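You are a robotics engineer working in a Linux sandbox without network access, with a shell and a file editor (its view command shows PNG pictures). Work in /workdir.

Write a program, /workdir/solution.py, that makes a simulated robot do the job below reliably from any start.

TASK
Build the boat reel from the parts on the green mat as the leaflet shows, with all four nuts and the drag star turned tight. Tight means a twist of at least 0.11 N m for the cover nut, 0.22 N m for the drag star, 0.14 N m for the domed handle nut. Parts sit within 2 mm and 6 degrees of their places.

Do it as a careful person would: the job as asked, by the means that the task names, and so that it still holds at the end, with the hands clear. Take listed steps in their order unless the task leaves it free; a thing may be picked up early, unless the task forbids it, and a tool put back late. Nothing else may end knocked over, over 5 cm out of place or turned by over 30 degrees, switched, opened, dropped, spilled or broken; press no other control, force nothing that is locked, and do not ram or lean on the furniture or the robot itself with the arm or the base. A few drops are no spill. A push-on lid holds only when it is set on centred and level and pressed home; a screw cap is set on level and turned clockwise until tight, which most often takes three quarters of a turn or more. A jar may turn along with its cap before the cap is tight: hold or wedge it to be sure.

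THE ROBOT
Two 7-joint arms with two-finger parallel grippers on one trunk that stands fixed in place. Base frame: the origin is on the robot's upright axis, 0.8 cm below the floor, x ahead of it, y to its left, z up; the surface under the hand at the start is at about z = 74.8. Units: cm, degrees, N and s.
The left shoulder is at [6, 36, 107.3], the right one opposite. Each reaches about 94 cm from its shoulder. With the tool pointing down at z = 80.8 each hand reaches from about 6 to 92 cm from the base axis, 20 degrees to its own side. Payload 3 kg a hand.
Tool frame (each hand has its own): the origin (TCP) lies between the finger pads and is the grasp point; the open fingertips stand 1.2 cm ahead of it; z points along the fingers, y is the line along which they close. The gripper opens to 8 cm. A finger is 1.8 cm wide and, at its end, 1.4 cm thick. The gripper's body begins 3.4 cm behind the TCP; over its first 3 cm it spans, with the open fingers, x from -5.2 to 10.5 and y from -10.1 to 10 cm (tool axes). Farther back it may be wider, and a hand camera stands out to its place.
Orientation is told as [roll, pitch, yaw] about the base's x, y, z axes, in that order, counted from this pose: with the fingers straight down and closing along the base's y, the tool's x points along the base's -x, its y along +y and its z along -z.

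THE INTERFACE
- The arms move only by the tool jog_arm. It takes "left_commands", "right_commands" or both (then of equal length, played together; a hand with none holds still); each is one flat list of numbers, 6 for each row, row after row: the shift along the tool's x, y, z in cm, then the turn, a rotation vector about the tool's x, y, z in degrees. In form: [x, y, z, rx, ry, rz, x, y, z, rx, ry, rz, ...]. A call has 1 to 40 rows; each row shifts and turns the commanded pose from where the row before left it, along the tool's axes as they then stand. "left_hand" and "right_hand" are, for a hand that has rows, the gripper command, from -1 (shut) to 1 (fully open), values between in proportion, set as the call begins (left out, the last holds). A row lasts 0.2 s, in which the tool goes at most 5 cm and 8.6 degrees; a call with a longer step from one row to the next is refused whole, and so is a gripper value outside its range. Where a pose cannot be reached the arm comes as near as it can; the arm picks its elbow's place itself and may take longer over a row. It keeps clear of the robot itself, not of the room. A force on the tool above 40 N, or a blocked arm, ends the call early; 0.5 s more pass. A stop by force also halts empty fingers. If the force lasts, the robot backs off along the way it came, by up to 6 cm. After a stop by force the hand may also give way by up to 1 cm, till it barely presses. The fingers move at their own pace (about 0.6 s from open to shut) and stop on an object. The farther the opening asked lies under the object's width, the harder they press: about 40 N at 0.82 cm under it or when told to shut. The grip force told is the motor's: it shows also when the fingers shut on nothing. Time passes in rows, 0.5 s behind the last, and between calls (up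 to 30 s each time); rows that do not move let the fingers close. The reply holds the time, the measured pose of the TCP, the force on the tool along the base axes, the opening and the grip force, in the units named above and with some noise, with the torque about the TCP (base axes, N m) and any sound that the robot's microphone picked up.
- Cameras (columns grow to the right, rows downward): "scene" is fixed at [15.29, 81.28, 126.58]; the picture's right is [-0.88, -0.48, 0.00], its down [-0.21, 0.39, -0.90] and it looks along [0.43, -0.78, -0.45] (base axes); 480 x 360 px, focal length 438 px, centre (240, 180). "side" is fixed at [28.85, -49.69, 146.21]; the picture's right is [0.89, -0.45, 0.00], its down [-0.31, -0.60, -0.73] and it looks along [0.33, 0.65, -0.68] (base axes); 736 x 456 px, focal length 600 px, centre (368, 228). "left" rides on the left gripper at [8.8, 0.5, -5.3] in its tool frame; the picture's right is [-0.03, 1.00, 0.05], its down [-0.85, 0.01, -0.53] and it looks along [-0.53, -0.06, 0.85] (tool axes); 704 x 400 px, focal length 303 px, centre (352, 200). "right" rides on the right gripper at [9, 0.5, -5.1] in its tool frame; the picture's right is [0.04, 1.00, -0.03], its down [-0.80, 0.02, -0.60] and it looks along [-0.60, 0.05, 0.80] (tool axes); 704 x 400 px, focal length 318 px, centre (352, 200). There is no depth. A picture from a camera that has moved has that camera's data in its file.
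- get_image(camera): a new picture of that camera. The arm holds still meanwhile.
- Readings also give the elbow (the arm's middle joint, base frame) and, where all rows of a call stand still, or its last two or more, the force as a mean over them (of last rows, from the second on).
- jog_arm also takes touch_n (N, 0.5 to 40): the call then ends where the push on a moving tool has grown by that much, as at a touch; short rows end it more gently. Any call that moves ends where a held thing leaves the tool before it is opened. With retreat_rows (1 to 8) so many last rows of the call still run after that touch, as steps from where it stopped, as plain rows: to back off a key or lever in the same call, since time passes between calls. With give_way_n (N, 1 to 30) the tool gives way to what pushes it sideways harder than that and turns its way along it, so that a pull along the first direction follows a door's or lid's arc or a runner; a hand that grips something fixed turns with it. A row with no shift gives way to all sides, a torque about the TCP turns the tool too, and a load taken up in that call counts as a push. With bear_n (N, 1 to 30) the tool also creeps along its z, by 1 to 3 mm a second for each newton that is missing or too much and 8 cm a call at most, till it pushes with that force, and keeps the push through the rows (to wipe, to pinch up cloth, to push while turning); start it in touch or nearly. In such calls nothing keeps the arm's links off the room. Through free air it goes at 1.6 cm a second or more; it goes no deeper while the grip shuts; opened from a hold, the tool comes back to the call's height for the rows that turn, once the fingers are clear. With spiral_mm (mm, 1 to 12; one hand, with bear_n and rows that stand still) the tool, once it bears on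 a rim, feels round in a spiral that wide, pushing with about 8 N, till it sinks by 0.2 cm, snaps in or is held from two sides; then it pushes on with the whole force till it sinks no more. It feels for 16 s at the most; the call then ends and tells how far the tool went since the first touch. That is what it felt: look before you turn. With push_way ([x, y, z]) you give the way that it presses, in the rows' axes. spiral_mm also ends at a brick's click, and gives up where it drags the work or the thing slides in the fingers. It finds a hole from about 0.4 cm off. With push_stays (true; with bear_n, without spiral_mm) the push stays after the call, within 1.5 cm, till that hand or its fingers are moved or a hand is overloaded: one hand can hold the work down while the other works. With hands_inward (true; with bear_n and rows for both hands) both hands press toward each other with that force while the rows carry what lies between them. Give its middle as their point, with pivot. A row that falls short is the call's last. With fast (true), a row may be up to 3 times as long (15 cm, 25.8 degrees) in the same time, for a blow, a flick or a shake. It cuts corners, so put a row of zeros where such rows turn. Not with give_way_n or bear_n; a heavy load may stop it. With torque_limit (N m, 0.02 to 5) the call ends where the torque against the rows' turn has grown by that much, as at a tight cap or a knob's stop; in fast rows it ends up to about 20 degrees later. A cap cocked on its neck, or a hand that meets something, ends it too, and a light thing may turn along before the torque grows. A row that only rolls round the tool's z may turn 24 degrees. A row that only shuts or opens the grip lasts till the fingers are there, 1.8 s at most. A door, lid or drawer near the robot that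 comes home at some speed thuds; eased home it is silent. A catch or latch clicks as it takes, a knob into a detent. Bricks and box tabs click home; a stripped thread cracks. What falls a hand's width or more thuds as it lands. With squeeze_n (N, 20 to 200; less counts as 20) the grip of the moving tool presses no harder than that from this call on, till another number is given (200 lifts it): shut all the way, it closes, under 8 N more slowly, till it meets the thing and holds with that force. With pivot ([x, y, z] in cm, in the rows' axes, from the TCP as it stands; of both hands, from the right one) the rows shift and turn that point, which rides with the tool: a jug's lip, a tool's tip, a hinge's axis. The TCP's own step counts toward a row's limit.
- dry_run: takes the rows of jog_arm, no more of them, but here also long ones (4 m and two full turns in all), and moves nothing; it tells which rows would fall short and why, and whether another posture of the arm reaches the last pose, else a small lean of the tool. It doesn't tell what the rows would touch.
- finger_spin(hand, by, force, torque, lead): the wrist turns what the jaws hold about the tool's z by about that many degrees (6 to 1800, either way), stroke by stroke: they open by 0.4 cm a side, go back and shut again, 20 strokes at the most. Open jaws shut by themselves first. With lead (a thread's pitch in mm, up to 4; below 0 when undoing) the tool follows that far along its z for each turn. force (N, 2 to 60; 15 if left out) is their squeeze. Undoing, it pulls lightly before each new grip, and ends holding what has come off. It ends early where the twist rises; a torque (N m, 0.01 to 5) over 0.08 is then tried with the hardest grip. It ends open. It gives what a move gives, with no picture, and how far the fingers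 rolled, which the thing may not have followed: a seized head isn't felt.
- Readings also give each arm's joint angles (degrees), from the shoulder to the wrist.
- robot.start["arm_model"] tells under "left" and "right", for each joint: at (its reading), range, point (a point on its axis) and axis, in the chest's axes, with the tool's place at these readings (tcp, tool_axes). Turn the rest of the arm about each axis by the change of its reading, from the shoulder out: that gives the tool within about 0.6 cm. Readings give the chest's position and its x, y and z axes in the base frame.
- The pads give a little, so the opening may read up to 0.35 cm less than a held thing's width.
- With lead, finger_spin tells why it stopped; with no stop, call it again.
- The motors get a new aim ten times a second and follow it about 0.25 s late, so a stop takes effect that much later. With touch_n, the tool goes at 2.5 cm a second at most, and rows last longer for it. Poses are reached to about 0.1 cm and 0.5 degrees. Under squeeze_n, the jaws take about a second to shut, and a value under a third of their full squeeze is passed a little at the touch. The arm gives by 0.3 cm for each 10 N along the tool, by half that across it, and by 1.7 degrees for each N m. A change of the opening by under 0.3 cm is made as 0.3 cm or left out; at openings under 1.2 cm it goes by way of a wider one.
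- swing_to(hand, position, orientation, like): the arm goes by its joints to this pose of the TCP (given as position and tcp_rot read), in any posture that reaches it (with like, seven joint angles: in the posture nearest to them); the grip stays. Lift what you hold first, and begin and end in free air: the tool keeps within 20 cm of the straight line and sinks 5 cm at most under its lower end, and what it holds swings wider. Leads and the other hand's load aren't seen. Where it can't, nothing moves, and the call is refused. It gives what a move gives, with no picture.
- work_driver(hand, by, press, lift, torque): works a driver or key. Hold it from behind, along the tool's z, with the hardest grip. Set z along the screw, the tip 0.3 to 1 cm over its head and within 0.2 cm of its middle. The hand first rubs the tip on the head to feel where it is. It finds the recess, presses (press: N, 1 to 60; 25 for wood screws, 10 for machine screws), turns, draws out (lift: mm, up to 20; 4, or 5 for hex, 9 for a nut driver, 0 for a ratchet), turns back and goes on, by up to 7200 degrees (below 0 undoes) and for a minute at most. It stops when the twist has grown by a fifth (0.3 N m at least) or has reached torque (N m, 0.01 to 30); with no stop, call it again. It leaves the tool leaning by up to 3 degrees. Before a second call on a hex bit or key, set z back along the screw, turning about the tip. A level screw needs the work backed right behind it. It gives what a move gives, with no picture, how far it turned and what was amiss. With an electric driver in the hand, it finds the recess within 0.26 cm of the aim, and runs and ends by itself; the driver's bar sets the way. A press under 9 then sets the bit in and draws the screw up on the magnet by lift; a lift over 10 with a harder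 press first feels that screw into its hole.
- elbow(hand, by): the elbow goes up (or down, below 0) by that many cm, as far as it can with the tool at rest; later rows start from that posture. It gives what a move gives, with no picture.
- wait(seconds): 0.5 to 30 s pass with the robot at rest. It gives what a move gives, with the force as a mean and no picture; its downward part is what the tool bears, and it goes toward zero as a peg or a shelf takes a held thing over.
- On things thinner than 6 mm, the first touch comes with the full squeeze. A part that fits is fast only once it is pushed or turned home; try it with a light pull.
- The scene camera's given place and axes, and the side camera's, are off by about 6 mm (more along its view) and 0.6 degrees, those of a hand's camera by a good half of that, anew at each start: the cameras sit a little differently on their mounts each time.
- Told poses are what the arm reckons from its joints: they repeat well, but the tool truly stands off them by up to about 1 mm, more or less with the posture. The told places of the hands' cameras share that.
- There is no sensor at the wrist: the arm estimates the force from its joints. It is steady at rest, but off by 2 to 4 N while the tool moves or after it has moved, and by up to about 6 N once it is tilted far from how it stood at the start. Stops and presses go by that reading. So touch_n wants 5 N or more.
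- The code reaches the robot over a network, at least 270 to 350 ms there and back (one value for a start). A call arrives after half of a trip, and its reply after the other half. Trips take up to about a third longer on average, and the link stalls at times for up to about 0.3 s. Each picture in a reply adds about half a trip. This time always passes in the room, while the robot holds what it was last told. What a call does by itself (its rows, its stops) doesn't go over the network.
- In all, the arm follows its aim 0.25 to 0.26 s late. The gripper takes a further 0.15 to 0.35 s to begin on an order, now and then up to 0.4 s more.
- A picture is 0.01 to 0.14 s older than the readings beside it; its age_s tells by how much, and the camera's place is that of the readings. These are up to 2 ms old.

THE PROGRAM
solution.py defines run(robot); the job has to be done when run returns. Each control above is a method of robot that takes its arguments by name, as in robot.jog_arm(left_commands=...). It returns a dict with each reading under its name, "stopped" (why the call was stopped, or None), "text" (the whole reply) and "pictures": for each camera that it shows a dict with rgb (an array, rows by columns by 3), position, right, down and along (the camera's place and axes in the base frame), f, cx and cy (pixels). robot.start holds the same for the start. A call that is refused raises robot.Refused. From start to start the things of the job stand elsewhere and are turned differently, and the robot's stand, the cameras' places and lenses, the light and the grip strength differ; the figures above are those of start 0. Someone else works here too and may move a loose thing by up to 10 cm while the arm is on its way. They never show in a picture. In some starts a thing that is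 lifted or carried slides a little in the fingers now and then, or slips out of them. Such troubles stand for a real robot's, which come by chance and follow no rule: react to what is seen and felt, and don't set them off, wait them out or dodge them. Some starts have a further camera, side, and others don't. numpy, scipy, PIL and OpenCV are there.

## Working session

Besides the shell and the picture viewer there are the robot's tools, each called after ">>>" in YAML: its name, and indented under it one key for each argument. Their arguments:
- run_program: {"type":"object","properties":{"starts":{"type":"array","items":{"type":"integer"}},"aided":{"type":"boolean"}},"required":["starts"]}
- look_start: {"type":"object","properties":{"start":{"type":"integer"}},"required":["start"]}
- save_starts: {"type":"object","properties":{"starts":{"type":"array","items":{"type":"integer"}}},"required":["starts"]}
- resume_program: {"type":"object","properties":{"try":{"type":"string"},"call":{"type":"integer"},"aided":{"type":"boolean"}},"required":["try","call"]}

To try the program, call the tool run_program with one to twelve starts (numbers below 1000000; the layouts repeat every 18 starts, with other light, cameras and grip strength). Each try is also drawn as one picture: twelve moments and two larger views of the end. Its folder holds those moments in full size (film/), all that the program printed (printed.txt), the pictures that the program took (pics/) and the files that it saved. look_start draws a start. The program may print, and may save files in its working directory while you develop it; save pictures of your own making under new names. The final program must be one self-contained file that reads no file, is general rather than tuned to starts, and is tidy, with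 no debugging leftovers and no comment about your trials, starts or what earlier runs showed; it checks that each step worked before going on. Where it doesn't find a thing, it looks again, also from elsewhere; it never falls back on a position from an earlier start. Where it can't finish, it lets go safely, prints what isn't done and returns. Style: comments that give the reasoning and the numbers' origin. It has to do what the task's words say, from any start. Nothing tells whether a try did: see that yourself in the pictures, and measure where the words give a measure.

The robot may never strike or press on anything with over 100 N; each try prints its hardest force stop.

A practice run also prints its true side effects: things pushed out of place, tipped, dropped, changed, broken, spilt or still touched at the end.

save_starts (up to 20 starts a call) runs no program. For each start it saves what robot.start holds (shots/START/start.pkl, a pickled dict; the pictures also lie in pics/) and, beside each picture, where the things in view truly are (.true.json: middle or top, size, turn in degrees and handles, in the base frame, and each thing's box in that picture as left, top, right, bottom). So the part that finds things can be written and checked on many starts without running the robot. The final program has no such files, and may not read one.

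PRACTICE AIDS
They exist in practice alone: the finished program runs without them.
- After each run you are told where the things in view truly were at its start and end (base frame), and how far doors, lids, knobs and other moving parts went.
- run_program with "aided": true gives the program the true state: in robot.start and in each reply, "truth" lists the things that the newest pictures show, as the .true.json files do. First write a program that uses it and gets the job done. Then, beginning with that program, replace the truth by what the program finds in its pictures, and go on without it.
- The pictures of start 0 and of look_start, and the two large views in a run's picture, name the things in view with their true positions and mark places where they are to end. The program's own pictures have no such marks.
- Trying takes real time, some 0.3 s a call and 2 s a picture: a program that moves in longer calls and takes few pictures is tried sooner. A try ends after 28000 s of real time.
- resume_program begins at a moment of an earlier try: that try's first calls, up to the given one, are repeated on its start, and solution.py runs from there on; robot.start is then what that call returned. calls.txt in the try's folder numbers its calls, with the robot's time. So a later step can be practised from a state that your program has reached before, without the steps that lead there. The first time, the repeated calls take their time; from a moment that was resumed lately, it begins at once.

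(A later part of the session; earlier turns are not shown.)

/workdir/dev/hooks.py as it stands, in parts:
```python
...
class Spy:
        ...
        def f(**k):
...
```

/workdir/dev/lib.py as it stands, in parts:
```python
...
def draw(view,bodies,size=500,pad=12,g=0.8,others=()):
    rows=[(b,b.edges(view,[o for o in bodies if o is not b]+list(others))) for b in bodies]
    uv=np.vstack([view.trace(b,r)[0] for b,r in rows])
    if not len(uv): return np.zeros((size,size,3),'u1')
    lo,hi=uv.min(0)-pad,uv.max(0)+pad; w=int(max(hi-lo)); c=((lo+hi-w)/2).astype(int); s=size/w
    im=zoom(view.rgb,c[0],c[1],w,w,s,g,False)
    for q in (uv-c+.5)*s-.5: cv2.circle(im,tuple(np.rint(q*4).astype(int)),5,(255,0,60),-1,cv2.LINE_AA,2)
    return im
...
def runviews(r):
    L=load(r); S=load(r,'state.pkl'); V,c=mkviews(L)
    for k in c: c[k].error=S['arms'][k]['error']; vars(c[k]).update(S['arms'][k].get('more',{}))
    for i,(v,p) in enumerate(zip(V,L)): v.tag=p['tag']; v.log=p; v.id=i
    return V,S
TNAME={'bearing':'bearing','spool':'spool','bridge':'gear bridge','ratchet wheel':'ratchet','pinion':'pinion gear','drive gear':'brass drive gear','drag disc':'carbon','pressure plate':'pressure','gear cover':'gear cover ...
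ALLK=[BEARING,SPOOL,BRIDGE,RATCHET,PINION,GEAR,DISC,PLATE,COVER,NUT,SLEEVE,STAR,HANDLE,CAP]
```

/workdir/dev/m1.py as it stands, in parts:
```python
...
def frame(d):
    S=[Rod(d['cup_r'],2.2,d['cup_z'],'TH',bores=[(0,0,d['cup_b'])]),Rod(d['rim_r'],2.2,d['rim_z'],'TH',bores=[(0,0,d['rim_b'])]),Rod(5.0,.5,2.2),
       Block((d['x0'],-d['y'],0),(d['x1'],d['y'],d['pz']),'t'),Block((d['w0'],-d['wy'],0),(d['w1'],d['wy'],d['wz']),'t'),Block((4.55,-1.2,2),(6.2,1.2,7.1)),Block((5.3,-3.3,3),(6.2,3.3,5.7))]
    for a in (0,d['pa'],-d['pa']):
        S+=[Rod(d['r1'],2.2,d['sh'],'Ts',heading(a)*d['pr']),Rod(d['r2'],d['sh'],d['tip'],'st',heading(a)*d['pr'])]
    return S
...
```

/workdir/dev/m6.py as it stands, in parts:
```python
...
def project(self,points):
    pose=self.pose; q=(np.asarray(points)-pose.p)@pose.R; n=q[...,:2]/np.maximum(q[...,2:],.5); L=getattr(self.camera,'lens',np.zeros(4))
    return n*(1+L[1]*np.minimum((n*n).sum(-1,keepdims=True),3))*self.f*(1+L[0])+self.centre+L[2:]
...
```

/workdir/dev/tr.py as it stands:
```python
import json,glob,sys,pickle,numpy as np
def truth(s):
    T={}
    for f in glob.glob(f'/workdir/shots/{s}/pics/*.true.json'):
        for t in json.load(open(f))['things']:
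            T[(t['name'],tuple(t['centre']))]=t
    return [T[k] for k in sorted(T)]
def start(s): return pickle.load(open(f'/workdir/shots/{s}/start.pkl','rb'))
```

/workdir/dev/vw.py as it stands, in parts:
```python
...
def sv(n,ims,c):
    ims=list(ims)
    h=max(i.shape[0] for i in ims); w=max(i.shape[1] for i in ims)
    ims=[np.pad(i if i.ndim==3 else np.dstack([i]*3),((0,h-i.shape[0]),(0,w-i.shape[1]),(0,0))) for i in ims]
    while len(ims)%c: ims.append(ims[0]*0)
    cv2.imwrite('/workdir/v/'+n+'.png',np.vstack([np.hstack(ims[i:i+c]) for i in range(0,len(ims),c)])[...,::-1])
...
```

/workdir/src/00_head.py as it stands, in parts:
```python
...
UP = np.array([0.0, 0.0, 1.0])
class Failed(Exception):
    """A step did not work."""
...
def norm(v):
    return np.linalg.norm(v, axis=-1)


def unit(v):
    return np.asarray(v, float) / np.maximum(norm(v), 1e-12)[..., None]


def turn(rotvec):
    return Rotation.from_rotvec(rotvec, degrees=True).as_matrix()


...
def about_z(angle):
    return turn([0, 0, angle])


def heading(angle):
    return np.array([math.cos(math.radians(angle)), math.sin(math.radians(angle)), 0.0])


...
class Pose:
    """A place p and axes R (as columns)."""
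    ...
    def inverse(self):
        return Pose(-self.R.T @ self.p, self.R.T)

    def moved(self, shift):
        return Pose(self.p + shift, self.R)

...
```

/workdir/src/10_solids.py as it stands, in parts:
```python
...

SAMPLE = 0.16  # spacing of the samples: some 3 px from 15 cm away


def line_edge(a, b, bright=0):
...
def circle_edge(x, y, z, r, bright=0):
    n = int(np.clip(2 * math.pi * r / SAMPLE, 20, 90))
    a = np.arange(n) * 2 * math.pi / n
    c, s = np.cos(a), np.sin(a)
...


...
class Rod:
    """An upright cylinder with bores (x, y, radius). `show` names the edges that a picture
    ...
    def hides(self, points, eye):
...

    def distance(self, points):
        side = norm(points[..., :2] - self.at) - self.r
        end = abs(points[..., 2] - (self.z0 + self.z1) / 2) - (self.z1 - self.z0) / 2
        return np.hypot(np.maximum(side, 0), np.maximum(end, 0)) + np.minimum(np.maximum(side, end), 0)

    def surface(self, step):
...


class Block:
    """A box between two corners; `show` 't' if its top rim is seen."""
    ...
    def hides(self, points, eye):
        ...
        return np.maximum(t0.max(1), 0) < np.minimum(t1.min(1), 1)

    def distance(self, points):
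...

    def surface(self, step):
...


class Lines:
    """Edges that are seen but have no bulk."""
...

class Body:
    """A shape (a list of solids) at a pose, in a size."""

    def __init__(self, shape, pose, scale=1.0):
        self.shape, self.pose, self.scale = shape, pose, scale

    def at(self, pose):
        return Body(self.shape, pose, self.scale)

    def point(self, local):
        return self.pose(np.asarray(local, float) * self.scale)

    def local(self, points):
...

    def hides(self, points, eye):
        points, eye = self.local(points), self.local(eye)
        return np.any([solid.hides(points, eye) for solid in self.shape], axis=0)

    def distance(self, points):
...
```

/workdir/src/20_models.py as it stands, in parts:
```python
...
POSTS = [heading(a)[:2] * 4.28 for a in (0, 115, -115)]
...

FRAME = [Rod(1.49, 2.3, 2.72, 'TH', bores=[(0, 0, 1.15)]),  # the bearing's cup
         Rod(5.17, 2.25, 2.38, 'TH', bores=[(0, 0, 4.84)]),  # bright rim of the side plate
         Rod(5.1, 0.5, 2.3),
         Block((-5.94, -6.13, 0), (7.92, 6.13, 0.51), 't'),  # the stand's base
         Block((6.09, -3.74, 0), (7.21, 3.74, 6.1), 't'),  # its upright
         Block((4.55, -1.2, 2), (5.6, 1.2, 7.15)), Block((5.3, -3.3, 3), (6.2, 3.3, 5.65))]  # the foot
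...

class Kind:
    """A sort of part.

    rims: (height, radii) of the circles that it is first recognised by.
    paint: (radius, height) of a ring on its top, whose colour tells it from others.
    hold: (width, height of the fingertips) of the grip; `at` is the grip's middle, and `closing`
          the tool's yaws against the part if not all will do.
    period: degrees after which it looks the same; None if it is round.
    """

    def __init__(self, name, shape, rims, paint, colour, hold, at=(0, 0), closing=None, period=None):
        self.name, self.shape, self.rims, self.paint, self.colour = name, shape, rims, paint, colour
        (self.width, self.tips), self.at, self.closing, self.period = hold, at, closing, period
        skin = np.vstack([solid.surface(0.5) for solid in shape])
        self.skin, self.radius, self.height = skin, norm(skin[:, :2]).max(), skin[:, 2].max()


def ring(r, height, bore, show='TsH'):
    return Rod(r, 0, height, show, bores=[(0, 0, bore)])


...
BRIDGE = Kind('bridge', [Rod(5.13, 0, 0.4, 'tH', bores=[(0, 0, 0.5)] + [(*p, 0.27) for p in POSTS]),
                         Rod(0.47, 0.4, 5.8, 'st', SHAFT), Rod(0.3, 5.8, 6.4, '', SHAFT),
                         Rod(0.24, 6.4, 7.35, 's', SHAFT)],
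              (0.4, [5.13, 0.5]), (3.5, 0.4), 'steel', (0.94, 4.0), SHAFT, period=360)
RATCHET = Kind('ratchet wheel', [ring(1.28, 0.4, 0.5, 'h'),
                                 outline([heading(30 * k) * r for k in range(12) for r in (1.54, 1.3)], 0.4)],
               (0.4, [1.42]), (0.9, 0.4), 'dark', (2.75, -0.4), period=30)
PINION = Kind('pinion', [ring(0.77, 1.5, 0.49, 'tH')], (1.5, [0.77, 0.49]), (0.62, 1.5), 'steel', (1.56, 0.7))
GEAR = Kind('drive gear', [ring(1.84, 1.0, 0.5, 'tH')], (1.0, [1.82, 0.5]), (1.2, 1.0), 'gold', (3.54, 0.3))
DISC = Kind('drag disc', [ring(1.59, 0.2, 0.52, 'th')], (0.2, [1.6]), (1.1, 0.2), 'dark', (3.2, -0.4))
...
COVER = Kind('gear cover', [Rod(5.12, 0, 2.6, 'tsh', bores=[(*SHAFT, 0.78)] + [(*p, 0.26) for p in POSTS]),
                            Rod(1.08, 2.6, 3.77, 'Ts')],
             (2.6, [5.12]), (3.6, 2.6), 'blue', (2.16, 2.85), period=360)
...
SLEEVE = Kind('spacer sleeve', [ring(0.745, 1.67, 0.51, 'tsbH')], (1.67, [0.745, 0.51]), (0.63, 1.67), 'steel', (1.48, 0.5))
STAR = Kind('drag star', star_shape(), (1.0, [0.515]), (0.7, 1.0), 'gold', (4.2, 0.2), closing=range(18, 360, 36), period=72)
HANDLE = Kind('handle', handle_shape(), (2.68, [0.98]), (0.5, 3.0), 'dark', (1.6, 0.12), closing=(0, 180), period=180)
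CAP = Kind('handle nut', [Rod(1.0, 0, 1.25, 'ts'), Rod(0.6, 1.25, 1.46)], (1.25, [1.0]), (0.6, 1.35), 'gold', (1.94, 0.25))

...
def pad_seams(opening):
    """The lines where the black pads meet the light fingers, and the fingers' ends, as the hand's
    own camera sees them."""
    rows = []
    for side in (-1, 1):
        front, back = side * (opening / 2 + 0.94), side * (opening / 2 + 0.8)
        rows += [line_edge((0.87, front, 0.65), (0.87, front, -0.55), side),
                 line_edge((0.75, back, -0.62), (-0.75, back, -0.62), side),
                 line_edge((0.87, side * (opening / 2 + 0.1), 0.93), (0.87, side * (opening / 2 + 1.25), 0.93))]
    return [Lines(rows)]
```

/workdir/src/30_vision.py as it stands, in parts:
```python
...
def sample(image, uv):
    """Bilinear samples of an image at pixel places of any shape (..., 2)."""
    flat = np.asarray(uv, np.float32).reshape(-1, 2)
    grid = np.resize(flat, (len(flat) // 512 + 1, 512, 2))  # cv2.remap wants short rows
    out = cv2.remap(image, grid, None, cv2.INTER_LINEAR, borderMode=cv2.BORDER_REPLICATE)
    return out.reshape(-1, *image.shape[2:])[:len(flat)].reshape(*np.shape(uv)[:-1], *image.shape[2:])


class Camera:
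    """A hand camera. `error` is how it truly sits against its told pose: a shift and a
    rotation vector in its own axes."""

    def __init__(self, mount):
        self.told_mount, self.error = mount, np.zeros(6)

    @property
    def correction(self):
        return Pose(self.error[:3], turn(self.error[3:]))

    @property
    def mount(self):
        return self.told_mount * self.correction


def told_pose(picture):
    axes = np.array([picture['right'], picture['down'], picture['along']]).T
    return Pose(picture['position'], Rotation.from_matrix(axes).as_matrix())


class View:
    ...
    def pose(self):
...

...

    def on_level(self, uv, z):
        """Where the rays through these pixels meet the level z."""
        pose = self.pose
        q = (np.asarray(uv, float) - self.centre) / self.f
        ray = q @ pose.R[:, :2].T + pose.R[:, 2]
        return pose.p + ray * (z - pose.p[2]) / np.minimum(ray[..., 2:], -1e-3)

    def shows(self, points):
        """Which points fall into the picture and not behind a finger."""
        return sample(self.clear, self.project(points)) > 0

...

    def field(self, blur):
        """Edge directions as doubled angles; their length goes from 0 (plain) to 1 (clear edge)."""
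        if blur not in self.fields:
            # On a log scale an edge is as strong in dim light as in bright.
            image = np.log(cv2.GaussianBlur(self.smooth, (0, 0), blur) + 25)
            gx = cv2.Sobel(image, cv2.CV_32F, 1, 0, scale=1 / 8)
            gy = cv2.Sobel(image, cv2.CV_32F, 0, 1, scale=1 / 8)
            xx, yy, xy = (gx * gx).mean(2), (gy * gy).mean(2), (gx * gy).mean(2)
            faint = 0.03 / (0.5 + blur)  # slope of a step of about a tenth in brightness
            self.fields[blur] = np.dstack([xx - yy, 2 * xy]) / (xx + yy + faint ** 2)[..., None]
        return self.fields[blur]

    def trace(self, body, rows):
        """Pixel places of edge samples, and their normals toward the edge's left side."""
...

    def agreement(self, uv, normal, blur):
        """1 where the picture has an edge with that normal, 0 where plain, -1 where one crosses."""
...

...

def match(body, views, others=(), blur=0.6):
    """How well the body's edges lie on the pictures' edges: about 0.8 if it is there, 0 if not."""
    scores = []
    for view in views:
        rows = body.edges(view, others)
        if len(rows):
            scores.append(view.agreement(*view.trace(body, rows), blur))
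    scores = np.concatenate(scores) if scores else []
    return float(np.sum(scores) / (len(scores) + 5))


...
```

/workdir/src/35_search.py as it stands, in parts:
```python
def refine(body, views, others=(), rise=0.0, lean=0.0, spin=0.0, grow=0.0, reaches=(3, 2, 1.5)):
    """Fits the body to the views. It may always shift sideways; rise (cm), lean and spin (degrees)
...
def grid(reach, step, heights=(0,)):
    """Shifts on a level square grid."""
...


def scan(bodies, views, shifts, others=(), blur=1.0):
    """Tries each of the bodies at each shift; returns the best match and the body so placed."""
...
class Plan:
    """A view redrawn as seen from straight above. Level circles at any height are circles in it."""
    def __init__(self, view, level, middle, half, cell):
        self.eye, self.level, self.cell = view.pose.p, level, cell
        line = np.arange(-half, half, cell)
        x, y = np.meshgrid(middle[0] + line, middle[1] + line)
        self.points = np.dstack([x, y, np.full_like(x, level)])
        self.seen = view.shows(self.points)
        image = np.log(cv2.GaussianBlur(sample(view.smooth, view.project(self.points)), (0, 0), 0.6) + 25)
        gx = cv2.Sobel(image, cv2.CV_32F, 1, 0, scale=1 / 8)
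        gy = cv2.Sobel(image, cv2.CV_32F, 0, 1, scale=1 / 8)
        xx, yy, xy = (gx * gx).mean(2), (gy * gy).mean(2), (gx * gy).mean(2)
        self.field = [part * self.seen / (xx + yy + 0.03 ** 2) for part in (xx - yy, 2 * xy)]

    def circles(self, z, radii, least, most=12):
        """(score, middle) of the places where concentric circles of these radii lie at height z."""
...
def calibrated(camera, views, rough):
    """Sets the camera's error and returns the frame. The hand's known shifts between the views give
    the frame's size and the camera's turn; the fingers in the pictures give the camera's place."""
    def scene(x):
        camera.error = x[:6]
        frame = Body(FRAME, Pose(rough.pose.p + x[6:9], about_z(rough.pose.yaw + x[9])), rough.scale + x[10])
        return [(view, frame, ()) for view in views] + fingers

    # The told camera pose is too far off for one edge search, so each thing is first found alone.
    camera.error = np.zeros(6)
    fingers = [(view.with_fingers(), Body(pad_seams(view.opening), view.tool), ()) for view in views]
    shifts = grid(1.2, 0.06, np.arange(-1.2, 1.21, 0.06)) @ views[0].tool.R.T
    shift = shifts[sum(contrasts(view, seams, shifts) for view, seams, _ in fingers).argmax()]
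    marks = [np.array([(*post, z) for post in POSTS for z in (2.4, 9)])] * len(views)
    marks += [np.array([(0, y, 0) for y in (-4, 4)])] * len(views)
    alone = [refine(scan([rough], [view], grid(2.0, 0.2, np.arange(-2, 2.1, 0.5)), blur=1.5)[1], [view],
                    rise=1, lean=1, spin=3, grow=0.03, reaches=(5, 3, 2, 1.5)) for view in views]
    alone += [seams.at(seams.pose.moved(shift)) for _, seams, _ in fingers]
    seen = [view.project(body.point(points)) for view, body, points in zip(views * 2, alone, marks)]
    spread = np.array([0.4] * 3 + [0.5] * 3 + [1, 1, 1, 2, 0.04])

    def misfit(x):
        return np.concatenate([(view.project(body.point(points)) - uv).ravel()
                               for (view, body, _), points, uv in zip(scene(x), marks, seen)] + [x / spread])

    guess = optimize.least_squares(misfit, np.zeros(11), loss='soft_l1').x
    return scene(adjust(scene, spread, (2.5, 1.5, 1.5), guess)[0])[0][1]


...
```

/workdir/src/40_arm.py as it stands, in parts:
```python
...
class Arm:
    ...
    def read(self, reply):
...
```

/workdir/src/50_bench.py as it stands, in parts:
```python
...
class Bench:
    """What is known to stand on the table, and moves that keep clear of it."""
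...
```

View /workdir/v/a.png

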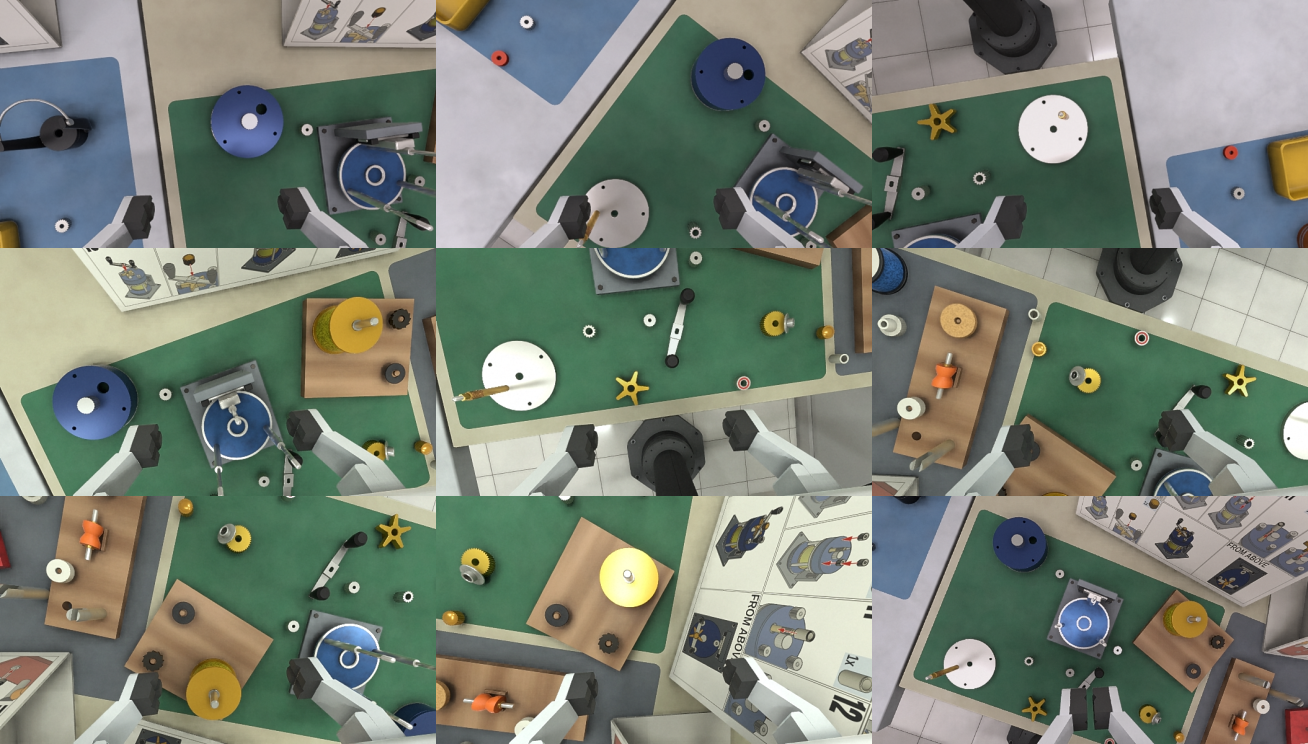

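```bash
cd /workdir/dev && cat >> lib.py <<'EOF'
SURVEYS=[(16,s) for s in range(18,27)]+[(9,9),(9,13),(9,2),(9,6)]
class FakeRobot:
    Refused=Exception
    def __init__(s,n):
        import tr; s.start=tr.start(n)
def bench_of(r):
    V,S=runviews(r); B=Bench(FakeRobot(r[1] if r[1]<36 else r[1]%18))
    for a in B.arms:
        W=[v for v in V if v.log['arm']==a.name]; a.camera=W[0].camera; f=S['arms'][a.name]['frame']; B.frame=a.frame=Body(FRAME,Pose(*f[:2]),f[2]); a.cal=W[1:6]
    return B,V,S
def true_bodies(T,s,dz=.06):
    return [(k,Body(k.shape,Pose([*t['centre'][:2],t['foot_top_z'][0]+dz],about_z(t['yaw']+(90 if k in (BRIDGE,COVER) else 0))),s),t) for k in ALLK for t in T if TNAME[k.name] in t['name']]
EOF
cat > t_col.py <<'EOF'
from lib import *
import collections
D=collections.defaultdict(list)
def tint(v,P):
    P=P[v.shows(P)]
    if len(P)<10: return None
    c=np.log(sample(v.smooth,v.project(P))+8); return np.median(np.c_[c[:,0]-c[:,1],c[:,2]-c[:,1],c[:,1]],0)
for r in SURVEYS:
    B,V,S=bench_of(r)
    for a in B.arms:
        F=a.frame; G=F.point([(x,y,.51) for x in np.arange(-5,7,.5) for y in(-5.6,5.6)])
        grey=np.median([tint(v,G[~F.hides(G,v.pose.p)]) for v in a.cal],0)
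        M=F.pose(np.array([heading(t)*q for t in range(0,360,6) for q in(10,12,14)])); mat=np.median([tint(v,M) for v in a.cal],0); D['grey'].append([*grey,0]); D['mat'].append([*(mat-grey),0])
        for v in V:
            if v.camera is not a.camera or v.id<2: continue
            for k,b,t in true_bodies(S['truth'],F.scale):
                if t['tilt']>3 or norm((v.pose.p-b.pose.p)[:2])>20 or not v.shows(b.point(k.skin)).all(): continue
                if k is STAR or k is RATCHET: b=scan([b.at(b.pose*Pose(R=about_z(q))) for q in range(0,k.period,4)],[v],grid(.3,.1))[1]
                b=refine(scan([b],[v],grid(.4,.06))[1],[v],spin=3 if k.period else 0); P=b.point(circle_edge(*((4.59,0) if k is HANDLE else (0,0)),k.paint[1],k.paint[0])[:,:3])
                if F.hides(P,v.pose.p).any(): continue
                D[k.name].append([*(tint(v,P)-[*grey[:2],mat[2]]),match(b,[v])])
np.set_printoptions(precision=2)
for k,x in D.items(): print('%-15s'%k,len(x),*np.percentile(x,[3,50,97],axis=0).T)
EOF
python3 t_col.py
```

```text
grey            26 [-0.1  -0.04  0.05] [-0.12  0.01  0.13] [4.2  4.53 4.78] [0. 0. 0.]
mat             26 [-0.46 -0.37 -0.29] [-0.48 -0.25 -0.17] [-0.11  0.1   0.36] [0. 0. 0.]
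spool           75 [0.17 0.28 0.42] [-1.15 -0.88 -0.53] [-0.    0.3   0.69] [0.69 0.77 0.86]
pinion          96 [-0.46  0.03  0.05] [-0.19 -0.05 -0.  ] [0.   0.59 0.84] [0.01 0.79 0.86]
drive gear      62 [0.05 0.19 0.25] [-0.94 -0.65 -0.43] [0.13 0.44 0.75] [0.45 0.78 0.92]
pressure plate  61 [0.02 0.04 0.06] [-0.1  -0.06 -0.03] [0.17 0.46 0.79] [0.7  0.79 0.86]
cover nut       291 [0.02 0.04 0.07] [-0.09 -0.06 -0.01] [0.17 0.54 0.84] [0.78 0.88 0.89]
handle          83 [-0.    0.04  0.05] [-0.07 -0.03 -0.01] [-1.05 -0.74 -0.42] [0.69 0.8  0.85]
bearing         76 [0.31 0.63 0.98] [-0.16 -0.1  -0.03] [-0.56 -0.2   0.27] [0.75 0.88 0.94]
gear cover      53 [-0.45 -0.28 -0.15] [0.37 0.47 0.61] [-0.65 -0.38  0.  ] [0.84 0.88 0.93]
spacer sleeve   84 [-0.02  0.03  0.06] [-0.13 -0.09 -0.02] [0.41 0.6  0.76] [0.66 0.84 0.9 ]
drag star       82 [0.16 0.26 0.34] [-1.23 -0.87 -0.56] [0.04 0.31 0.66] [0.69 0.74 0.76]
bridge          19 [-0.03  0.04  0.06] [-0.08 -0.04  0.04] [0.5  0.8  0.91] [0.81 0.88 0.91]
ratchet wheel   31 [0.05 0.07 0.09] [-0.14 -0.09 -0.06] [-0.92 -0.65 -0.24] [0.38 0.46 0.55]
drag disc       42 [0.   0.03 0.06] [-0.05 -0.01  0.01] [-0.95 -0.67 -0.45] [0.79 0.86 0.9 ]
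handle nut      55 [0.24 0.3  0.37] [-1.58 -0.98 -0.69] [-0.09  0.13  0.32] [0.74 0.83 0.89]
```

```bash
cd /workdir/dev && cat > t_x.py <<'EOF'
from lib import *
from tr import truth
ims=[]
for r in ((10,16),(10,10)):
    V,S=runviews(r); s=S['arms']['left']['frame'][2]
    for k,b,t in true_bodies(truth(r[1]),s):
        if k in (RATCHET,PINION,GEAR):
            W=[v for v in V if v.tag=='pick '+k.name]
            for v in (W[0],W[2]):
                c=scan([b.at(b.pose*Pose(R=about_z(q))) for q in range(0,30,3)],[v],grid(.4,.05))[1]; c=refine(c,[v],spin=3 if k.period else 0)
                ims.append(draw(v,[c],size=230,pad=8,g=.6))
sv('a',ims,6)
EOF
python3 t_x.py
```

```text
(no output)
```

View /workdir/v/a.png

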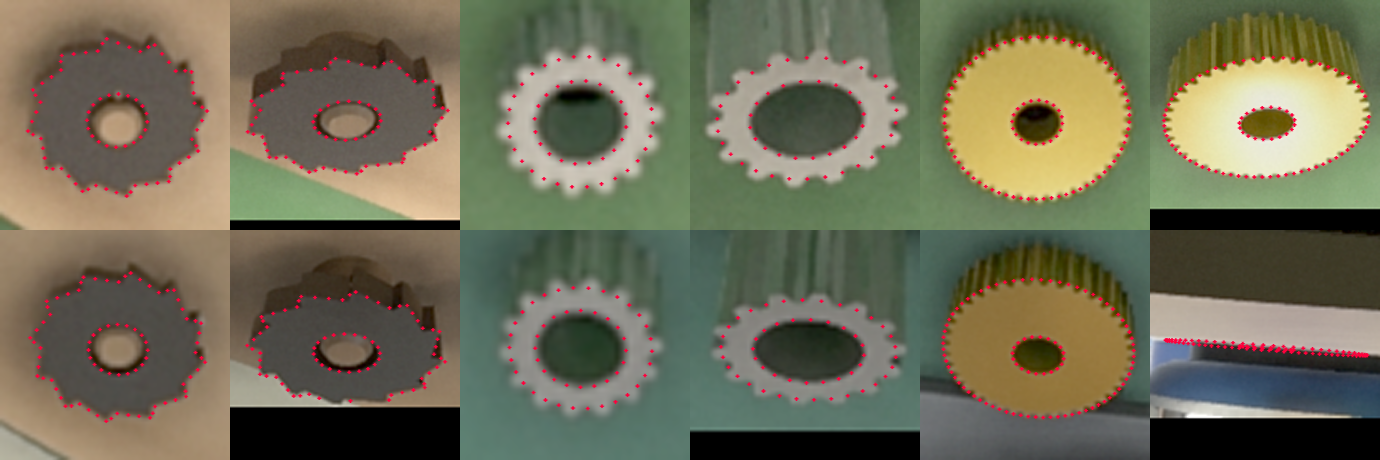

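```bash
cd /workdir && python3 - <<'EOF'
s=open('src/30_vision.py').read()
s=s.replace('''    rotation vector in its own axes."""
''','''    rotation vector in its own axes. `white` is its colour cast and its exposure."""
''').replace("self.told_mount, self.error = mount, np.zeros(6)","self.told_mount, self.error, self.white = mount, np.zeros(6), np.zeros(3)")
s=s.replace('''def told_pose(picture):''','''# Middle and spread of log(R/G) and log(B/G) against the stand's grey, and of log(G) against the mat.
COLOURS = {'mat': [(-0.37, -0.27, -0.1), (0.07, 0.1, 0.35)], 'gold': [(0.26, -0.87, 0.3), (0.09, 0.27, 0.3)],
           'steel': [(0.03, -0.06, 0.55), (0.06, 0.07, 0.25)], 'dark': [(0.04, -0.05, -0.68), (0.06, 0.08, 0.25)],
           'red': [(0.63, -0.1, -0.2), (0.18, 0.08, 0.35)], 'blue': [(-0.28, 0.47, -0.38), (0.12, 0.13, 0.35)]}


def told_pose(picture):''')
s=s.replace('''    def field(self, blur):''','''    def tints(self, points):
        red, green, blue = np.moveaxis(np.log(sample(self.smooth, self.project(points)) + 8), -1, 0)
        return np.stack([red - green, blue - green, green], -1) - self.camera.white

    def unlike(self, points, colour):
        """By how many spreads the picture at these points differs from the colour."""
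        middle, spread = COLOURS[colour]
        return norm((self.tints(points) - middle) / spread)

    def visible(self, points, bodies):
        points = points[self.shows(points)]
        for body in bodies:
            points = points[~body.hides(points, self.pose.p)]
        return points

    def field(self, blur):''')
s=s.replace('''def match(body, views, others=(), blur=0.6):''','''def match(body, views, others=()):''')
s=s.replace('''        if len(rows):
            scores.append(view.agreement(*view.trace(body, rows), blur))''','''        if len(rows):  # from close by, more blur evens out teeth and knurls
            blur = 0.6 if norm(view.pose.p - body.pose.p) > 19 else 1.0
            scores.append(view.agreement(*view.trace(body, rows), blur))''')
open('src/30_vision.py','w').write(s)

s=open('src/10_solids.py').read()
s=s.replace('''class Body:
    """A shape (a list of solids) at a pose, in a size."""
''','''class Shape(list):
    """A list of solids, with points on its skin and the upright cylinder that bounds it."""

    def __init__(self, solids):
        super().__init__(solids)
        self.skin = np.vstack([solid.surface(0.5) for solid in solids])
        self.bound = Rod(norm(self.skin[:, :2]).max() + 0.01, self.skin[:, 2].min(), self.skin[:, 2].max())


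class Body:
    """A shape at a pose, in a size."""
''')
s=s.replace('''        return np.any([solid.hides(points, eye) for solid in self.shape], axis=0)
''','''        hidden = self.shape.bound.hides(points, eye)
        return np.any([solid.hides(points, eye) for solid in self.shape], axis=0) if hidden.any() else hidden
''')
s=s.replace('''    def distance(self, points):
        points = self.local(points)
        return np.min([solid.distance(points) for solid in self.shape], axis=0) * self.scale
''','''    @property
    def skin(self):
        return self.point(self.shape.skin)

    @property
    def middle(self):
        return self.point([0, 0, self.shape.bound.z1 / 2])

    def gap(self, points):
        """The least distance to the points, below 0 inside; FAR at the most."""
        points = self.local(points)
        points = points[self.shape.bound.distance(points) < FAR]
        return min(FAR, *(solid.distance(points).min() * self.scale for solid in self.shape)) if len(points) else FAR
''')
s=s.replace("from 15 cm away\n","from 15 cm away\nFAR = 2.5  # larger gaps than this are not worked out\n")
open('src/10_solids.py','w').write(s)

s=open('src/20_models.py').read()
old=s[s.index("FRAME = ["):s.index("class Kind")]
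s=s.replace(old,'''FRAME = Shape([
    Rod(1.49, 2.3, 2.72, 'TH', bores=[(0, 0, 1.15)]),  # the bearing's cup
    Rod(5.17, 2.25, 2.38, 'TH', bores=[(0, 0, 4.84)]), Rod(5.1, 0.5, 2.3),  # the side plate with its bright rim
    *(Rod(0.447, 2.35, 7.6, 'Ts', post) for post in POSTS), *(Rod(0.235, 7.6, 11.5, 's', post) for post in POSTS),
    Block((4.55, -1.2, 2), (5.6, 1.2, 7.15)), Block((5.3, -3.3, 3), (6.2, 3.3, 5.65)),  # the foot
    Block((-5.94, -6.13, 0), (7.92, 6.13, 0.51), 't'), Block((6.09, -3.74, 0), (7.21, 3.74, 6.1), 't')])  # the stand


''')
old=s[s.index("    def __init__(self, name, shape"):s.index("def ring(")]
s=s.replace(old,'''    def __init__(self, name, solids, rims, paint, colour, hold, mark=(0, 0), at=(0, 0), closing=None, period=None):
        self.name, self.shape, self.colour, self.period = name, Shape(solids), colour, period
        self.mark, self.radii = np.array([*mark, rims[0]]), rims[1]
        self.paint = circle_edge(*mark, paint[1] + 0.01, paint[0])[:, :3]
        (self.width, self.tips), self.at, self.closing = hold, at, closing
        self.radius, self.height = self.shape.bound.r, self.shape.bound.z1

    @property
    def spin(self):
        """How far a fit may turn it about its axis."""
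        return 5.0 if self.period else 0.0

    def turns(self, step=3):
        """The turns about its axis in which it looks different."""
        return [about_z(yaw) for yaw in np.arange(0, self.period or 1, step)]


''')
s=s.replace("rims: (height, radii) of the circles that it is first recognised by.","rims: (height, radii) of the circles that it is first recognised by; `mark` is their middle.")
s=s.replace("(1.6, 0.12), closing=(0, 180), period=180)","(1.6, 0.12),\n              mark=(4.59, 0), closing=(0, 180), period=180)")
s=s.replace("    return [Lines(rows)]","    return Shape([Lines(rows)])")
open('src/20_models.py','w').write(s)
EOF
cat > src/37_finding.py <<'EOF'
# ---------------------------------------------------------------- finding things on the table

def balance(camera, views, frame):
    """Sets the camera's white from the stand's grey base and the mat round it."""
    base = frame.point([(x, y, 0.52) for x in np.arange(-5, 7, 0.5) for y in (-5.6, 5.6)])
    mat = frame.pose([heading(angle) * r for angle in range(0, 360, 6) for r in (10, 12, 14)])
    camera.white = np.zeros(3)
    grey, green = (np.median(np.vstack([view.tints(view.visible(points, [frame])) for view in views]), axis=0)
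                   for points in (base, mat))
    camera.white = np.array([*grey[:2], green[2]])


class Ground:
    """A map of the table: where the bare green mat was seen, and how far each place is off the mat."""
    CELL, HALF = 0.25, 55

    def __init__(self, frame, views):
        self.corner = frame.pose.p[:2] - self.HALF
        x, y = np.meshgrid(*(start + np.arange(0, 2 * self.HALF, self.CELL) for start in self.corner))
        self.points = np.dstack([x, y, np.full_like(x, frame.pose.p[2])])
        self.bare = np.zeros(x.shape, bool)
        self.update(views)
        labels, _ = ndimage.label(ndimage.binary_opening(self.bare, iterations=2))
        mat = np.argwhere(labels == np.bincount(labels.ravel(), minlength=2)[1:].argmax() + 1)
        if len(mat) * self.CELL ** 2 < 300:
            raise Failed('the green mat was not found')
        inside = cv2.fillConvexPoly(np.zeros(x.shape, np.uint8), cv2.convexHull(mat[:, ::-1].astype(np.int32)), 1)
        self.off_mat = ((ndimage.distance_transform_edt(1 - inside) - ndimage.distance_transform_edt(inside))
                        * self.CELL).astype(np.float32)

    def update(self, views):
        seen, bare = np.zeros_like(self.bare), np.zeros_like(self.bare)
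        for view in views:
            shown = view.shows(self.points)
            seen |= shown & (norm(self.points[..., :2] - view.pose.p[:2]) < 16)
            bare |= ndimage.binary_opening(shown & (view.unlike(self.points, 'mat') < 3))
        self.bare = bare | self.bare & ~seen
        self.room = (ndimage.distance_transform_edt(self.bare) * self.CELL).astype(np.float32)

    def beyond(self, points):
        """How far the points are outside the mat's edge; below 0 on it."""
        return sample(self.off_mat, (points[..., :2] - self.corner) / self.CELL)

    def free(self, points):
        """How far the points are from the nearest place that is not bare mat."""
        return sample(self.room, (points[..., :2] - self.corner) / self.CELL)

    def spots(self, radius):
        """Places where something of about that size covers the mat, the likeliest first."""
        covered, width = 1 - self.bare.astype(np.float32), 0.6 * radius / self.CELL
        blob = cv2.GaussianBlur(covered, (0, 0), width) - cv2.GaussianBlur(covered, (0, 0), 2 * width)
        peaks = (blob >= cv2.dilate(blob, np.ones((7, 7)))) & (blob > 0.12) & (self.off_mat < 1)
        return self.points[peaks][np.argsort(-blob[peaks])]


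def raised_points(views, ground):
    """Marks that stand above the table beside the mat, each placed by two views."""
    sift, found, points = cv2.SIFT_create(600), [], [np.zeros((0, 3))]
    for view in views:
        keys, looks = sift.detectAndCompute(cv2.cvtColor(view.rgb, cv2.COLOR_RGB2GRAY), view.clear)
        if len(keys) > 2:
            found.append((view.pose.p, view.rays([key.pt for key in keys]), looks))
    for (a, rays_a, looks_a), (b, rays_b, looks_b) in itertools.combinations(found, 2):
        pairs = [(m.queryIdx, m.trainIdx) for m, second in cv2.BFMatcher().knnMatch(looks_a, looks_b, k=2)
                 if m.distance < 0.75 * second.distance]
        if pairs:
            u, v = rays_a[[i for i, _ in pairs]], rays_b[[j for _, j in pairs]]
            across = np.cross(u, v)
            depth = (np.cross(b - a, v) * across).sum(1) / np.maximum(norm(across), 1e-6) ** 2
            meet = (norm(across) > 0.15) & (abs(unit(across) @ (b - a)) < 0.3) & (depth > 8) & (depth < 60)
            points.append((a + u * depth[:, None])[meet])
    points = np.unique(np.round(np.vstack(points), 1), axis=0)
    return points[(points[:, 2] > ground.points[0, 0, 2] + 1.5) & (ground.beyond(points) > 0)]


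def find_leaflets(views, ground):
    """The leaflets are printed boards that lean back by some 30 degrees: planes through many marks."""
    points, level, boards = raised_points(views, ground), ground.points[0, 0, 2], []
    random = np.random.default_rng(0)
    while len(points) > 25:
        a, b, c = points[random.integers(len(points), size=(3, 1500))]
        normals = unit(np.cross(b - a, c - a))
        near = abs(normals @ points.T - (normals * a).sum(1)[:, None]) < 0.35
        on = near[(near.sum(1) * (abs(abs(normals[:, 2]) - 0.5) < 0.15)).argmax()]
        middle = points[on].mean(0)
        _, spread, axes = np.linalg.svd((points[on] - middle) / math.sqrt(on.sum()), full_matrices=False)
        if on.sum() < 25 or spread[1] < 1.5:
            break
        back = -axes[2] * np.sign(axes[2, 2])
        along = unit(np.cross(UP, back))
        rise = np.cross(back, along)
        y = (points[on] - middle) @ along
        pose = Pose(middle - rise * (middle[2] - level) / rise[2], np.array([back, along, rise]).T)
        boards.append(Body(Shape([Block((0, y.min() - 4, 0), (3, y.max() + 4, 33))]), pose))  # 4 cm of blank margin
        points = points[~on]
    return boards


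def nearest_views(views, points, others, most=3):
    """The nearest views that show nearly all of the points."""
    views = sorted(views, key=lambda view: norm(view.pose.p - points[0]))
    return list(itertools.islice((view for view in views if len(view.visible(points, others)) > 0.7 * len(points)), most))


def likeness(kind, body, views, others):
    """How well the body's edges and colour fit: about 0.8 where the part is, under 0.4 elsewhere."""
    unlike = np.concatenate([view.unlike(view.visible(body.point(kind.paint), [body, *others]), kind.colour)
                             for view in views])
    off_colour = np.percentile(unlike, 35) if len(unlike) > 5 and body.pose.tilt < 50 else 0
    return match(body, views, others) - np.clip(0.08 * (off_colour - 2.5), 0, 0.5)


def toothed(body, views):
    """How strongly 14 teeth show round the top's rim: this tells the pinion from the sleeve."""
    angles = np.arange(112) * 360 / 112
    rim = body.point([heading(angle) * 0.79 + body.shape.bound.z1 * UP for angle in angles])
    waves = sum(abs(np.fft.rfft(view.tints(rim)[:, 2])) ** 2 for view in views)
    return waves[14] / waves[8:21].sum()


def examined(kind, body, views, others, lean):
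    """(likeness, body) after a fit to the views."""
    body = refine(body, views, others, rise=0.3, lean=lean, spin=kind.spin)
    # Each posture of the arm puts its view up to a millimetre off.
    alone = [refine(body, [view], others, reaches=(2, 1.5)) for view in views]
    score = np.mean([likeness(kind, own, [view], others) - max(0, norm(own.pose.p - body.pose.p) - 0.1)
                     for own, view in zip(alone, views)]) - 0.1 * (len(views) < 2)
    if kind in (PINION, SLEEVE) and body.pose.tilt < 50:
        teeth = np.mean([toothed(own, [view]) for own, view in zip(alone, views)])
        score -= np.clip((0.25 - teeth) * (1 if kind is PINION else -1), 0, 0.3)
    return score, body


def level_finds(kind, plans, frame, others):
    """(likeness, body) for the places where the part may stand level."""
    scale, seeds, finds = frame.scale, [], []
    # The two flat rings come on pegs 2 cm high; a small part may lie on something 1 cm thick.
    feet = (0, 1, 2) if kind in (RATCHET, DISC) else (0, 1) if kind.radius < 3 else (0.1,)
    for plan, foot in itertools.product(plans, feet):
        for score, mark in plan.circles(frame.pose.p[2] + (foot + kind.mark[2]) * scale, np.array(kind.radii) * scale, 0.2):
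            if np.percentile(plan.view.unlike(mark + (kind.paint - kind.mark) * scale, kind.colour), 35) < 4:
                seeds.append((score, mark))
    seeds.sort(key=lambda seed: -seed[0])
    turns = kind.turns() + [R @ about_z(180) for R in kind.turns() if kind is HANDLE]
    while seeds and len(finds) < 10:
        mark = seeds[0][1]
        seeds = [seed for seed in seeds if norm(seed[1] - mark) > 0.7]
        views = nearest_views([plan.view for plan in plans], mark + (kind.paint - kind.mark) * scale, [frame])
        if views:
            bodies = [Body(kind.shape, Pose(mark - R @ kind.mark * scale, R), scale) for R in turns]
            finds.append(examined(kind, scan(bodies, views, grid(0.3, 0.1))[1], views, others, 3))
    return finds


def leaning_find(kind, spot, views, frame, others):
    """(likeness, body) of the part as it would lean or lie on its side near the spot."""
    views = nearest_views(views, spot + grid(1, 1, [1]), [frame], 4)
    if not views:
        return 0.0, None
    tilts = (0, 20, 40, 90) if kind.radius < 1.2 else (0, 20, 40)
    leans = [turn(heading(way) * tilt) for tilt in tilts for way in range(0, 360 if tilt else 1, 600 // max(tilt, 20) + 8)]
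    bodies = []
    for lean, spin in itertools.product(leans, kind.turns(max(12, (kind.period or 0) / 12))):
        body = Body(kind.shape, Pose(R=lean @ spin), frame.scale)
        bodies.append(body.at(body.pose.moved(spot - (*body.middle[:2], body.skin[:, 2].min()))))
    reach = 0.6 + 0.5 * kind.radius
    body = scan(bodies, views, grid(reach, reach / 9, (0, 0.5)), others, 1.5)[1]
    return examined(kind, refine(body, views, others, 0.3, 10, kind.spin, reaches=(5, 4)), views, others, 10)


EOF
python3 - <<'EOF'
s=open('/workdir/src/30_vision.py').read()
old=s[s.index("    def on_level"):s.index("    def shows")]
s=s.replace(old,'''    def rays(self, uv):
        R = self.pose.R
        return unit((np.asarray(uv, float) - self.centre) / self.f @ R[:, :2].T + R[:, 2])

''')
s=s.replace('''    flat = np.asarray(uv, np.float32).reshape(-1, 2)
''','''    flat = np.asarray(uv, np.float32).reshape(-1, 2)
''')
# the correction is asked for very often: keep it as an attribute
s=s.replace('''`error` is how it truly sits against its told pose: a shift and a
    rotation vector in its own axes. `white` is its colour cast and its exposure."""''','''`correction` is how it truly sits against its told pose, `white` its
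    colour cast and exposure."""''')
s=s.replace('''        self.told_mount, self.error, self.white = mount, np.zeros(6), np.zeros(3)

    @property
    def correction(self):
        return Pose(self.error[:3], turn(self.error[3:]))
''','''        self.told_mount, self.correction, self.white = mount, Pose(), np.zeros(3)
''')
open('/workdir/src/30_vision.py','w').write(s)
s=open('/workdir/src/35_search.py').read()
s=s.replace("camera.error = x[:6]","camera.correction = Pose(x[:3], turn(x[3:6]))").replace("camera.error = np.zeros(6)","camera.correction = Pose()").replace("Sets the camera's error","Sets the camera's correction")
s=s.replace("self.eye, self.level, self.cell = view.pose.p, level, cell","self.view, self.eye, self.level, self.cell = view, view.pose.p, level, cell")
open('/workdir/src/35_search.py','w').write(s)
s=open('/workdir/dev/lib.py').read()
s=s.replace("c[k].error=S['arms'][k]['error'];","e=S['arms'][k]['error']; c[k].correction=Pose(e[:3],turn(e[3:]));")
open('/workdir/dev/lib.py','w').write(s)
EOF
cd dev; cat > t_det.py <<'EOF'
from lib import *
import time
def go(r):
    B,V,S=bench_of(r); t=time.time()
    for a in B.arms: balance(a.camera,a.cal,a.frame)
    cal=B.arms[0].cal+B.arms[1].cal; W=[v for v in V[2:] if v not in cal and v.tag=='survey']; F=B.frame
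    G=Ground(F,W+cal); L=find_leaflets(W+cal,G)
    print(r,'leaf',[(F.pose.inverse()(b.pose.p)[:2].round(1).tolist(),round(b.pose.yaw-F.pose.yaw),round(b.pose.tilt),round(b.shape[0].high[1]-b.shape[0].low[1])) for b in L],round(time.time()-t))
    plans=[Plan(v,F.pose.p[2]+1.2,v.pose.p,22,.09) for v in W+[cal[1],cal[8]]]
    TB=true_bodies(S['truth'],F.scale); o=[]
    for k in ALLK:
        f=level_finds(k,plans,F,[F]); good=[max([sc for sc,b in f if norm((b.middle-tb.middle)[:2])<.5]+[0]) for kk,tb,_ in TB if kk is k]
        bad=max([(sc-.05*max(0,G.beyond(b.pose.p)),next((kk.name[:6] for kk,tb,_ in TB if norm((b.middle-tb.middle)[:2])<1.5),'%.0f'%G.beyond(b.pose.p))) for sc,b in f if all(norm((b.middle-tb.middle)[:2])>1.2 for kk,tb,_ in TB if kk is k)]+[(0,'')])
        if min(good)<.6 or bad[0]>min(good)-.25: o.append('%s %.2f/%.2f %s'%(k.name,min(good),*bad))
    print('    ','; '.join(o),round(time.time()-t),flush=True)
    return (np.dstack([G.bare,G.off_mat<0,G.bare])*200).astype('u1')[60:380,100:340]
from multiprocessing import Pool
cv2.setNumThreads(1)
with Pool(2) as p: sv('a',p.map(go,SURVEYS)[:12],6)
EOF
OMP_NUM_THREADS=1 python3 t_det.py
```

```text
(16, 20) leaf [([18.2, 2.7], 7, 30, 42)] 2
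(16, 24) leaf [([18.9, -1.1], -7, 31, 48)] 2
(9, 13) leaf [([18.9, 7.3], -5, 33, 45)] 2multiprocessing.pool.RemoteTraceback: 
"""
Traceback (most recent call last):
  File "/workdir/dev/t_det.py", line 13, in go
    bad=max([(sc-.05*max(0,G.beyond(b.pose.p)),next((kk.name[:6] for kk,tb,_ in TB if norm((b.middle-tb.middle)[:2])<1.5),'%.0f'%G.beyond(b.pose.p))) for sc,b in f if all(norm((b.middle-tb.middle)[:2])>1.2 for kk,tb,_ in TB if kk is k)]+[(0,'')])
                           ~~~~~~~~^^^^^^^^^^
  File "/workdir/src/37_finding.py", line 42, in beyond
    return sample(self.off_mat, (points[..., :2] - self.corner) / self.CELL)
  File "/workdir/src/30_vision.py", line 8, in sample
    return out.reshape(-1, *image.shape[2:])[:len(flat)].reshape(*np.shape(uv)[:-1], *image.shape[2:])
           ~~~~~~~~~~~~~~~~~~~~~~~~~~~~~~~~~~~~~~~~~~~~~~~~~~~~~^^^^^^^^^^^^^^^^^^^^^^^^^^^^^^^^^^^^^^
TypeError: reshape() takes exactly 1 argument (0 given)
"""

The above exception was the direct cause of the following exception:

Traceback (most recent call last):
  File "/workdir/dev/t_det.py", line 19, in <module>
    with Pool(2) as p: sv('a',p.map(go,SURVEYS)[:12],6)
                              ~~~~~^^^^^^^^^^^^
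TypeError: reshape() takes exactly 1 argument (0 given)
```

```bash
cd /workdir/dev && sed -i 's/.reshape(\*np.shape(uv)\[:-1\], \*image.shape\[2:\])/.reshape(np.shape(uv)[:-1] + image.shape[2:])/' ../src/30_vision.py && OMP_NUM_THREADS=1 python3 t_det.py 2>&1 | tail -30
```

```text
(16, 18) leaf [] 2
     bridge 0.00/0.12 -5; ratchet wheel 0.55/0.28 drag d; pinion 0.69/0.50 spacer 22
(16, 20) leaf [([18.2, 2.7], 7, 30, 42)] 2
     bridge 0.00/0.18 -1; ratchet wheel 0.46/0.29 drag d; drive gear 0.19/0.30 ratche; spacer sleeve 0.78/0.60 bearin; handle nut 0.83/0.72 bearin 23
(16, 19) leaf [([18.3, -1.4], -2, 29, 44), ([17.6, -2.4], -2, 30, 34)] 2
     bridge 0.00/0.23 -2; ratchet wheel 0.48/0.26 drag d; pinion 0.78/0.70 spacer; gear cover 0.84/0.60 -15; spacer sleeve 0.82/0.61 bearin; handle nut 0.84/0.76 bearin 24
(16, 21) leaf [([16.6, 1.3], -3, 31, 45), ([17.2, -0.4], -5, 22, 44)] 2
     bridge 0.43/0.14 -2; ratchet wheel 0.42/0.31 drag d; pinion 0.76/0.77 spacer; spacer sleeve 0.84/0.64 bearin; handle nut 0.86/0.77 bearin 23
(16, 24) leaf [([18.9, -1.1], -7, 31, 48)] 2
     bridge 0.47/0.14 -5; ratchet wheel 0.46/0.32 drag d; pinion 0.81/0.69 spacer; pressure plate 0.35/0.39 drag d; handle nut 0.80/0.70 bearin 23
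(16, 22) leaf [] 2
     ratchet wheel 0.45/0.28 drag d; pinion 0.85/0.67 spacer; handle nut 0.81/0.74 bearin 24
(16, 23) leaf [([20.9, 7.6], 3, 32, 39), ([20.2, 9.8], 3, 32, 24)] 1
     bridge 0.00/0.20 1; ratchet wheel 0.39/0.25 pressu; pinion 0.73/0.67 spacer; handle nut 0.82/0.72 bearin 22
(16, 25) leaf [([18.0, 3.9], 6, 31, 43), ([18.5, 5.8], 6, 31, 39), ([17.0, 3.7], 5, 33, 37)] 2
     bridge 0.32/0.13 -8; ratchet wheel 0.45/0.36 drag d; pinion 0.77/0.70 spacer; handle nut 0.72/0.72 bearin 23
(9, 13) leaf [([18.9, 7.3], -5, 33, 45)] 2
     bridge 0.00/0.12 -10; ratchet wheel 0.46/0.30 drag d; pinion 0.79/0.58 spacer 22
(16, 26) leaf [([20.1, -2.7], -1, 30, 43), ([19.2, -5.0], 0, 31, 32)] 2
     bridge 0.00/0.03 2; ratchet wheel 0.43/0.20 drag d; pinion 0.82/0.70 spacer; cover nut 0.85/0.76 pinion; spacer sleeve 0.88/0.71 pinion; handle nut 0.85/0.70 bearin 24
(9, 2) leaf [([18.4, 0.6], 8, 31, 42)] 1
     bridge 0.00/0.21 -1; ratchet wheel 0.45/0.30 drag d; drive gear 0.48/0.33 drive ; handle nut 0.82/0.73 bearin 22
(9, 9) leaf [([19.1, 10.1], 0, 31, 45)] 2
     bridge 0.00/0.11 -2; ratchet wheel 0.46/0.31 drag d; pinion 0.82/0.65 spacer; drag disc 0.84/0.60 ratche; cover nut 0.21/0.82 pinion; spacer sleeve 0.84/0.68 pinion; handle nut 0.82/0.59 cover  23
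(9, 6) leaf [([18.4, -6.2], -7, 31, 42)] 2
     bridge 0.49/0.17 -5; ratchet wheel 0.41/0.32 drag d; pinion 0.00/0.51 spacer; pressure plate 0.00/0.26 gear c; spacer sleeve 0.73/0.67 bearin; handle nut 0.76/0.64 bearin 23
```

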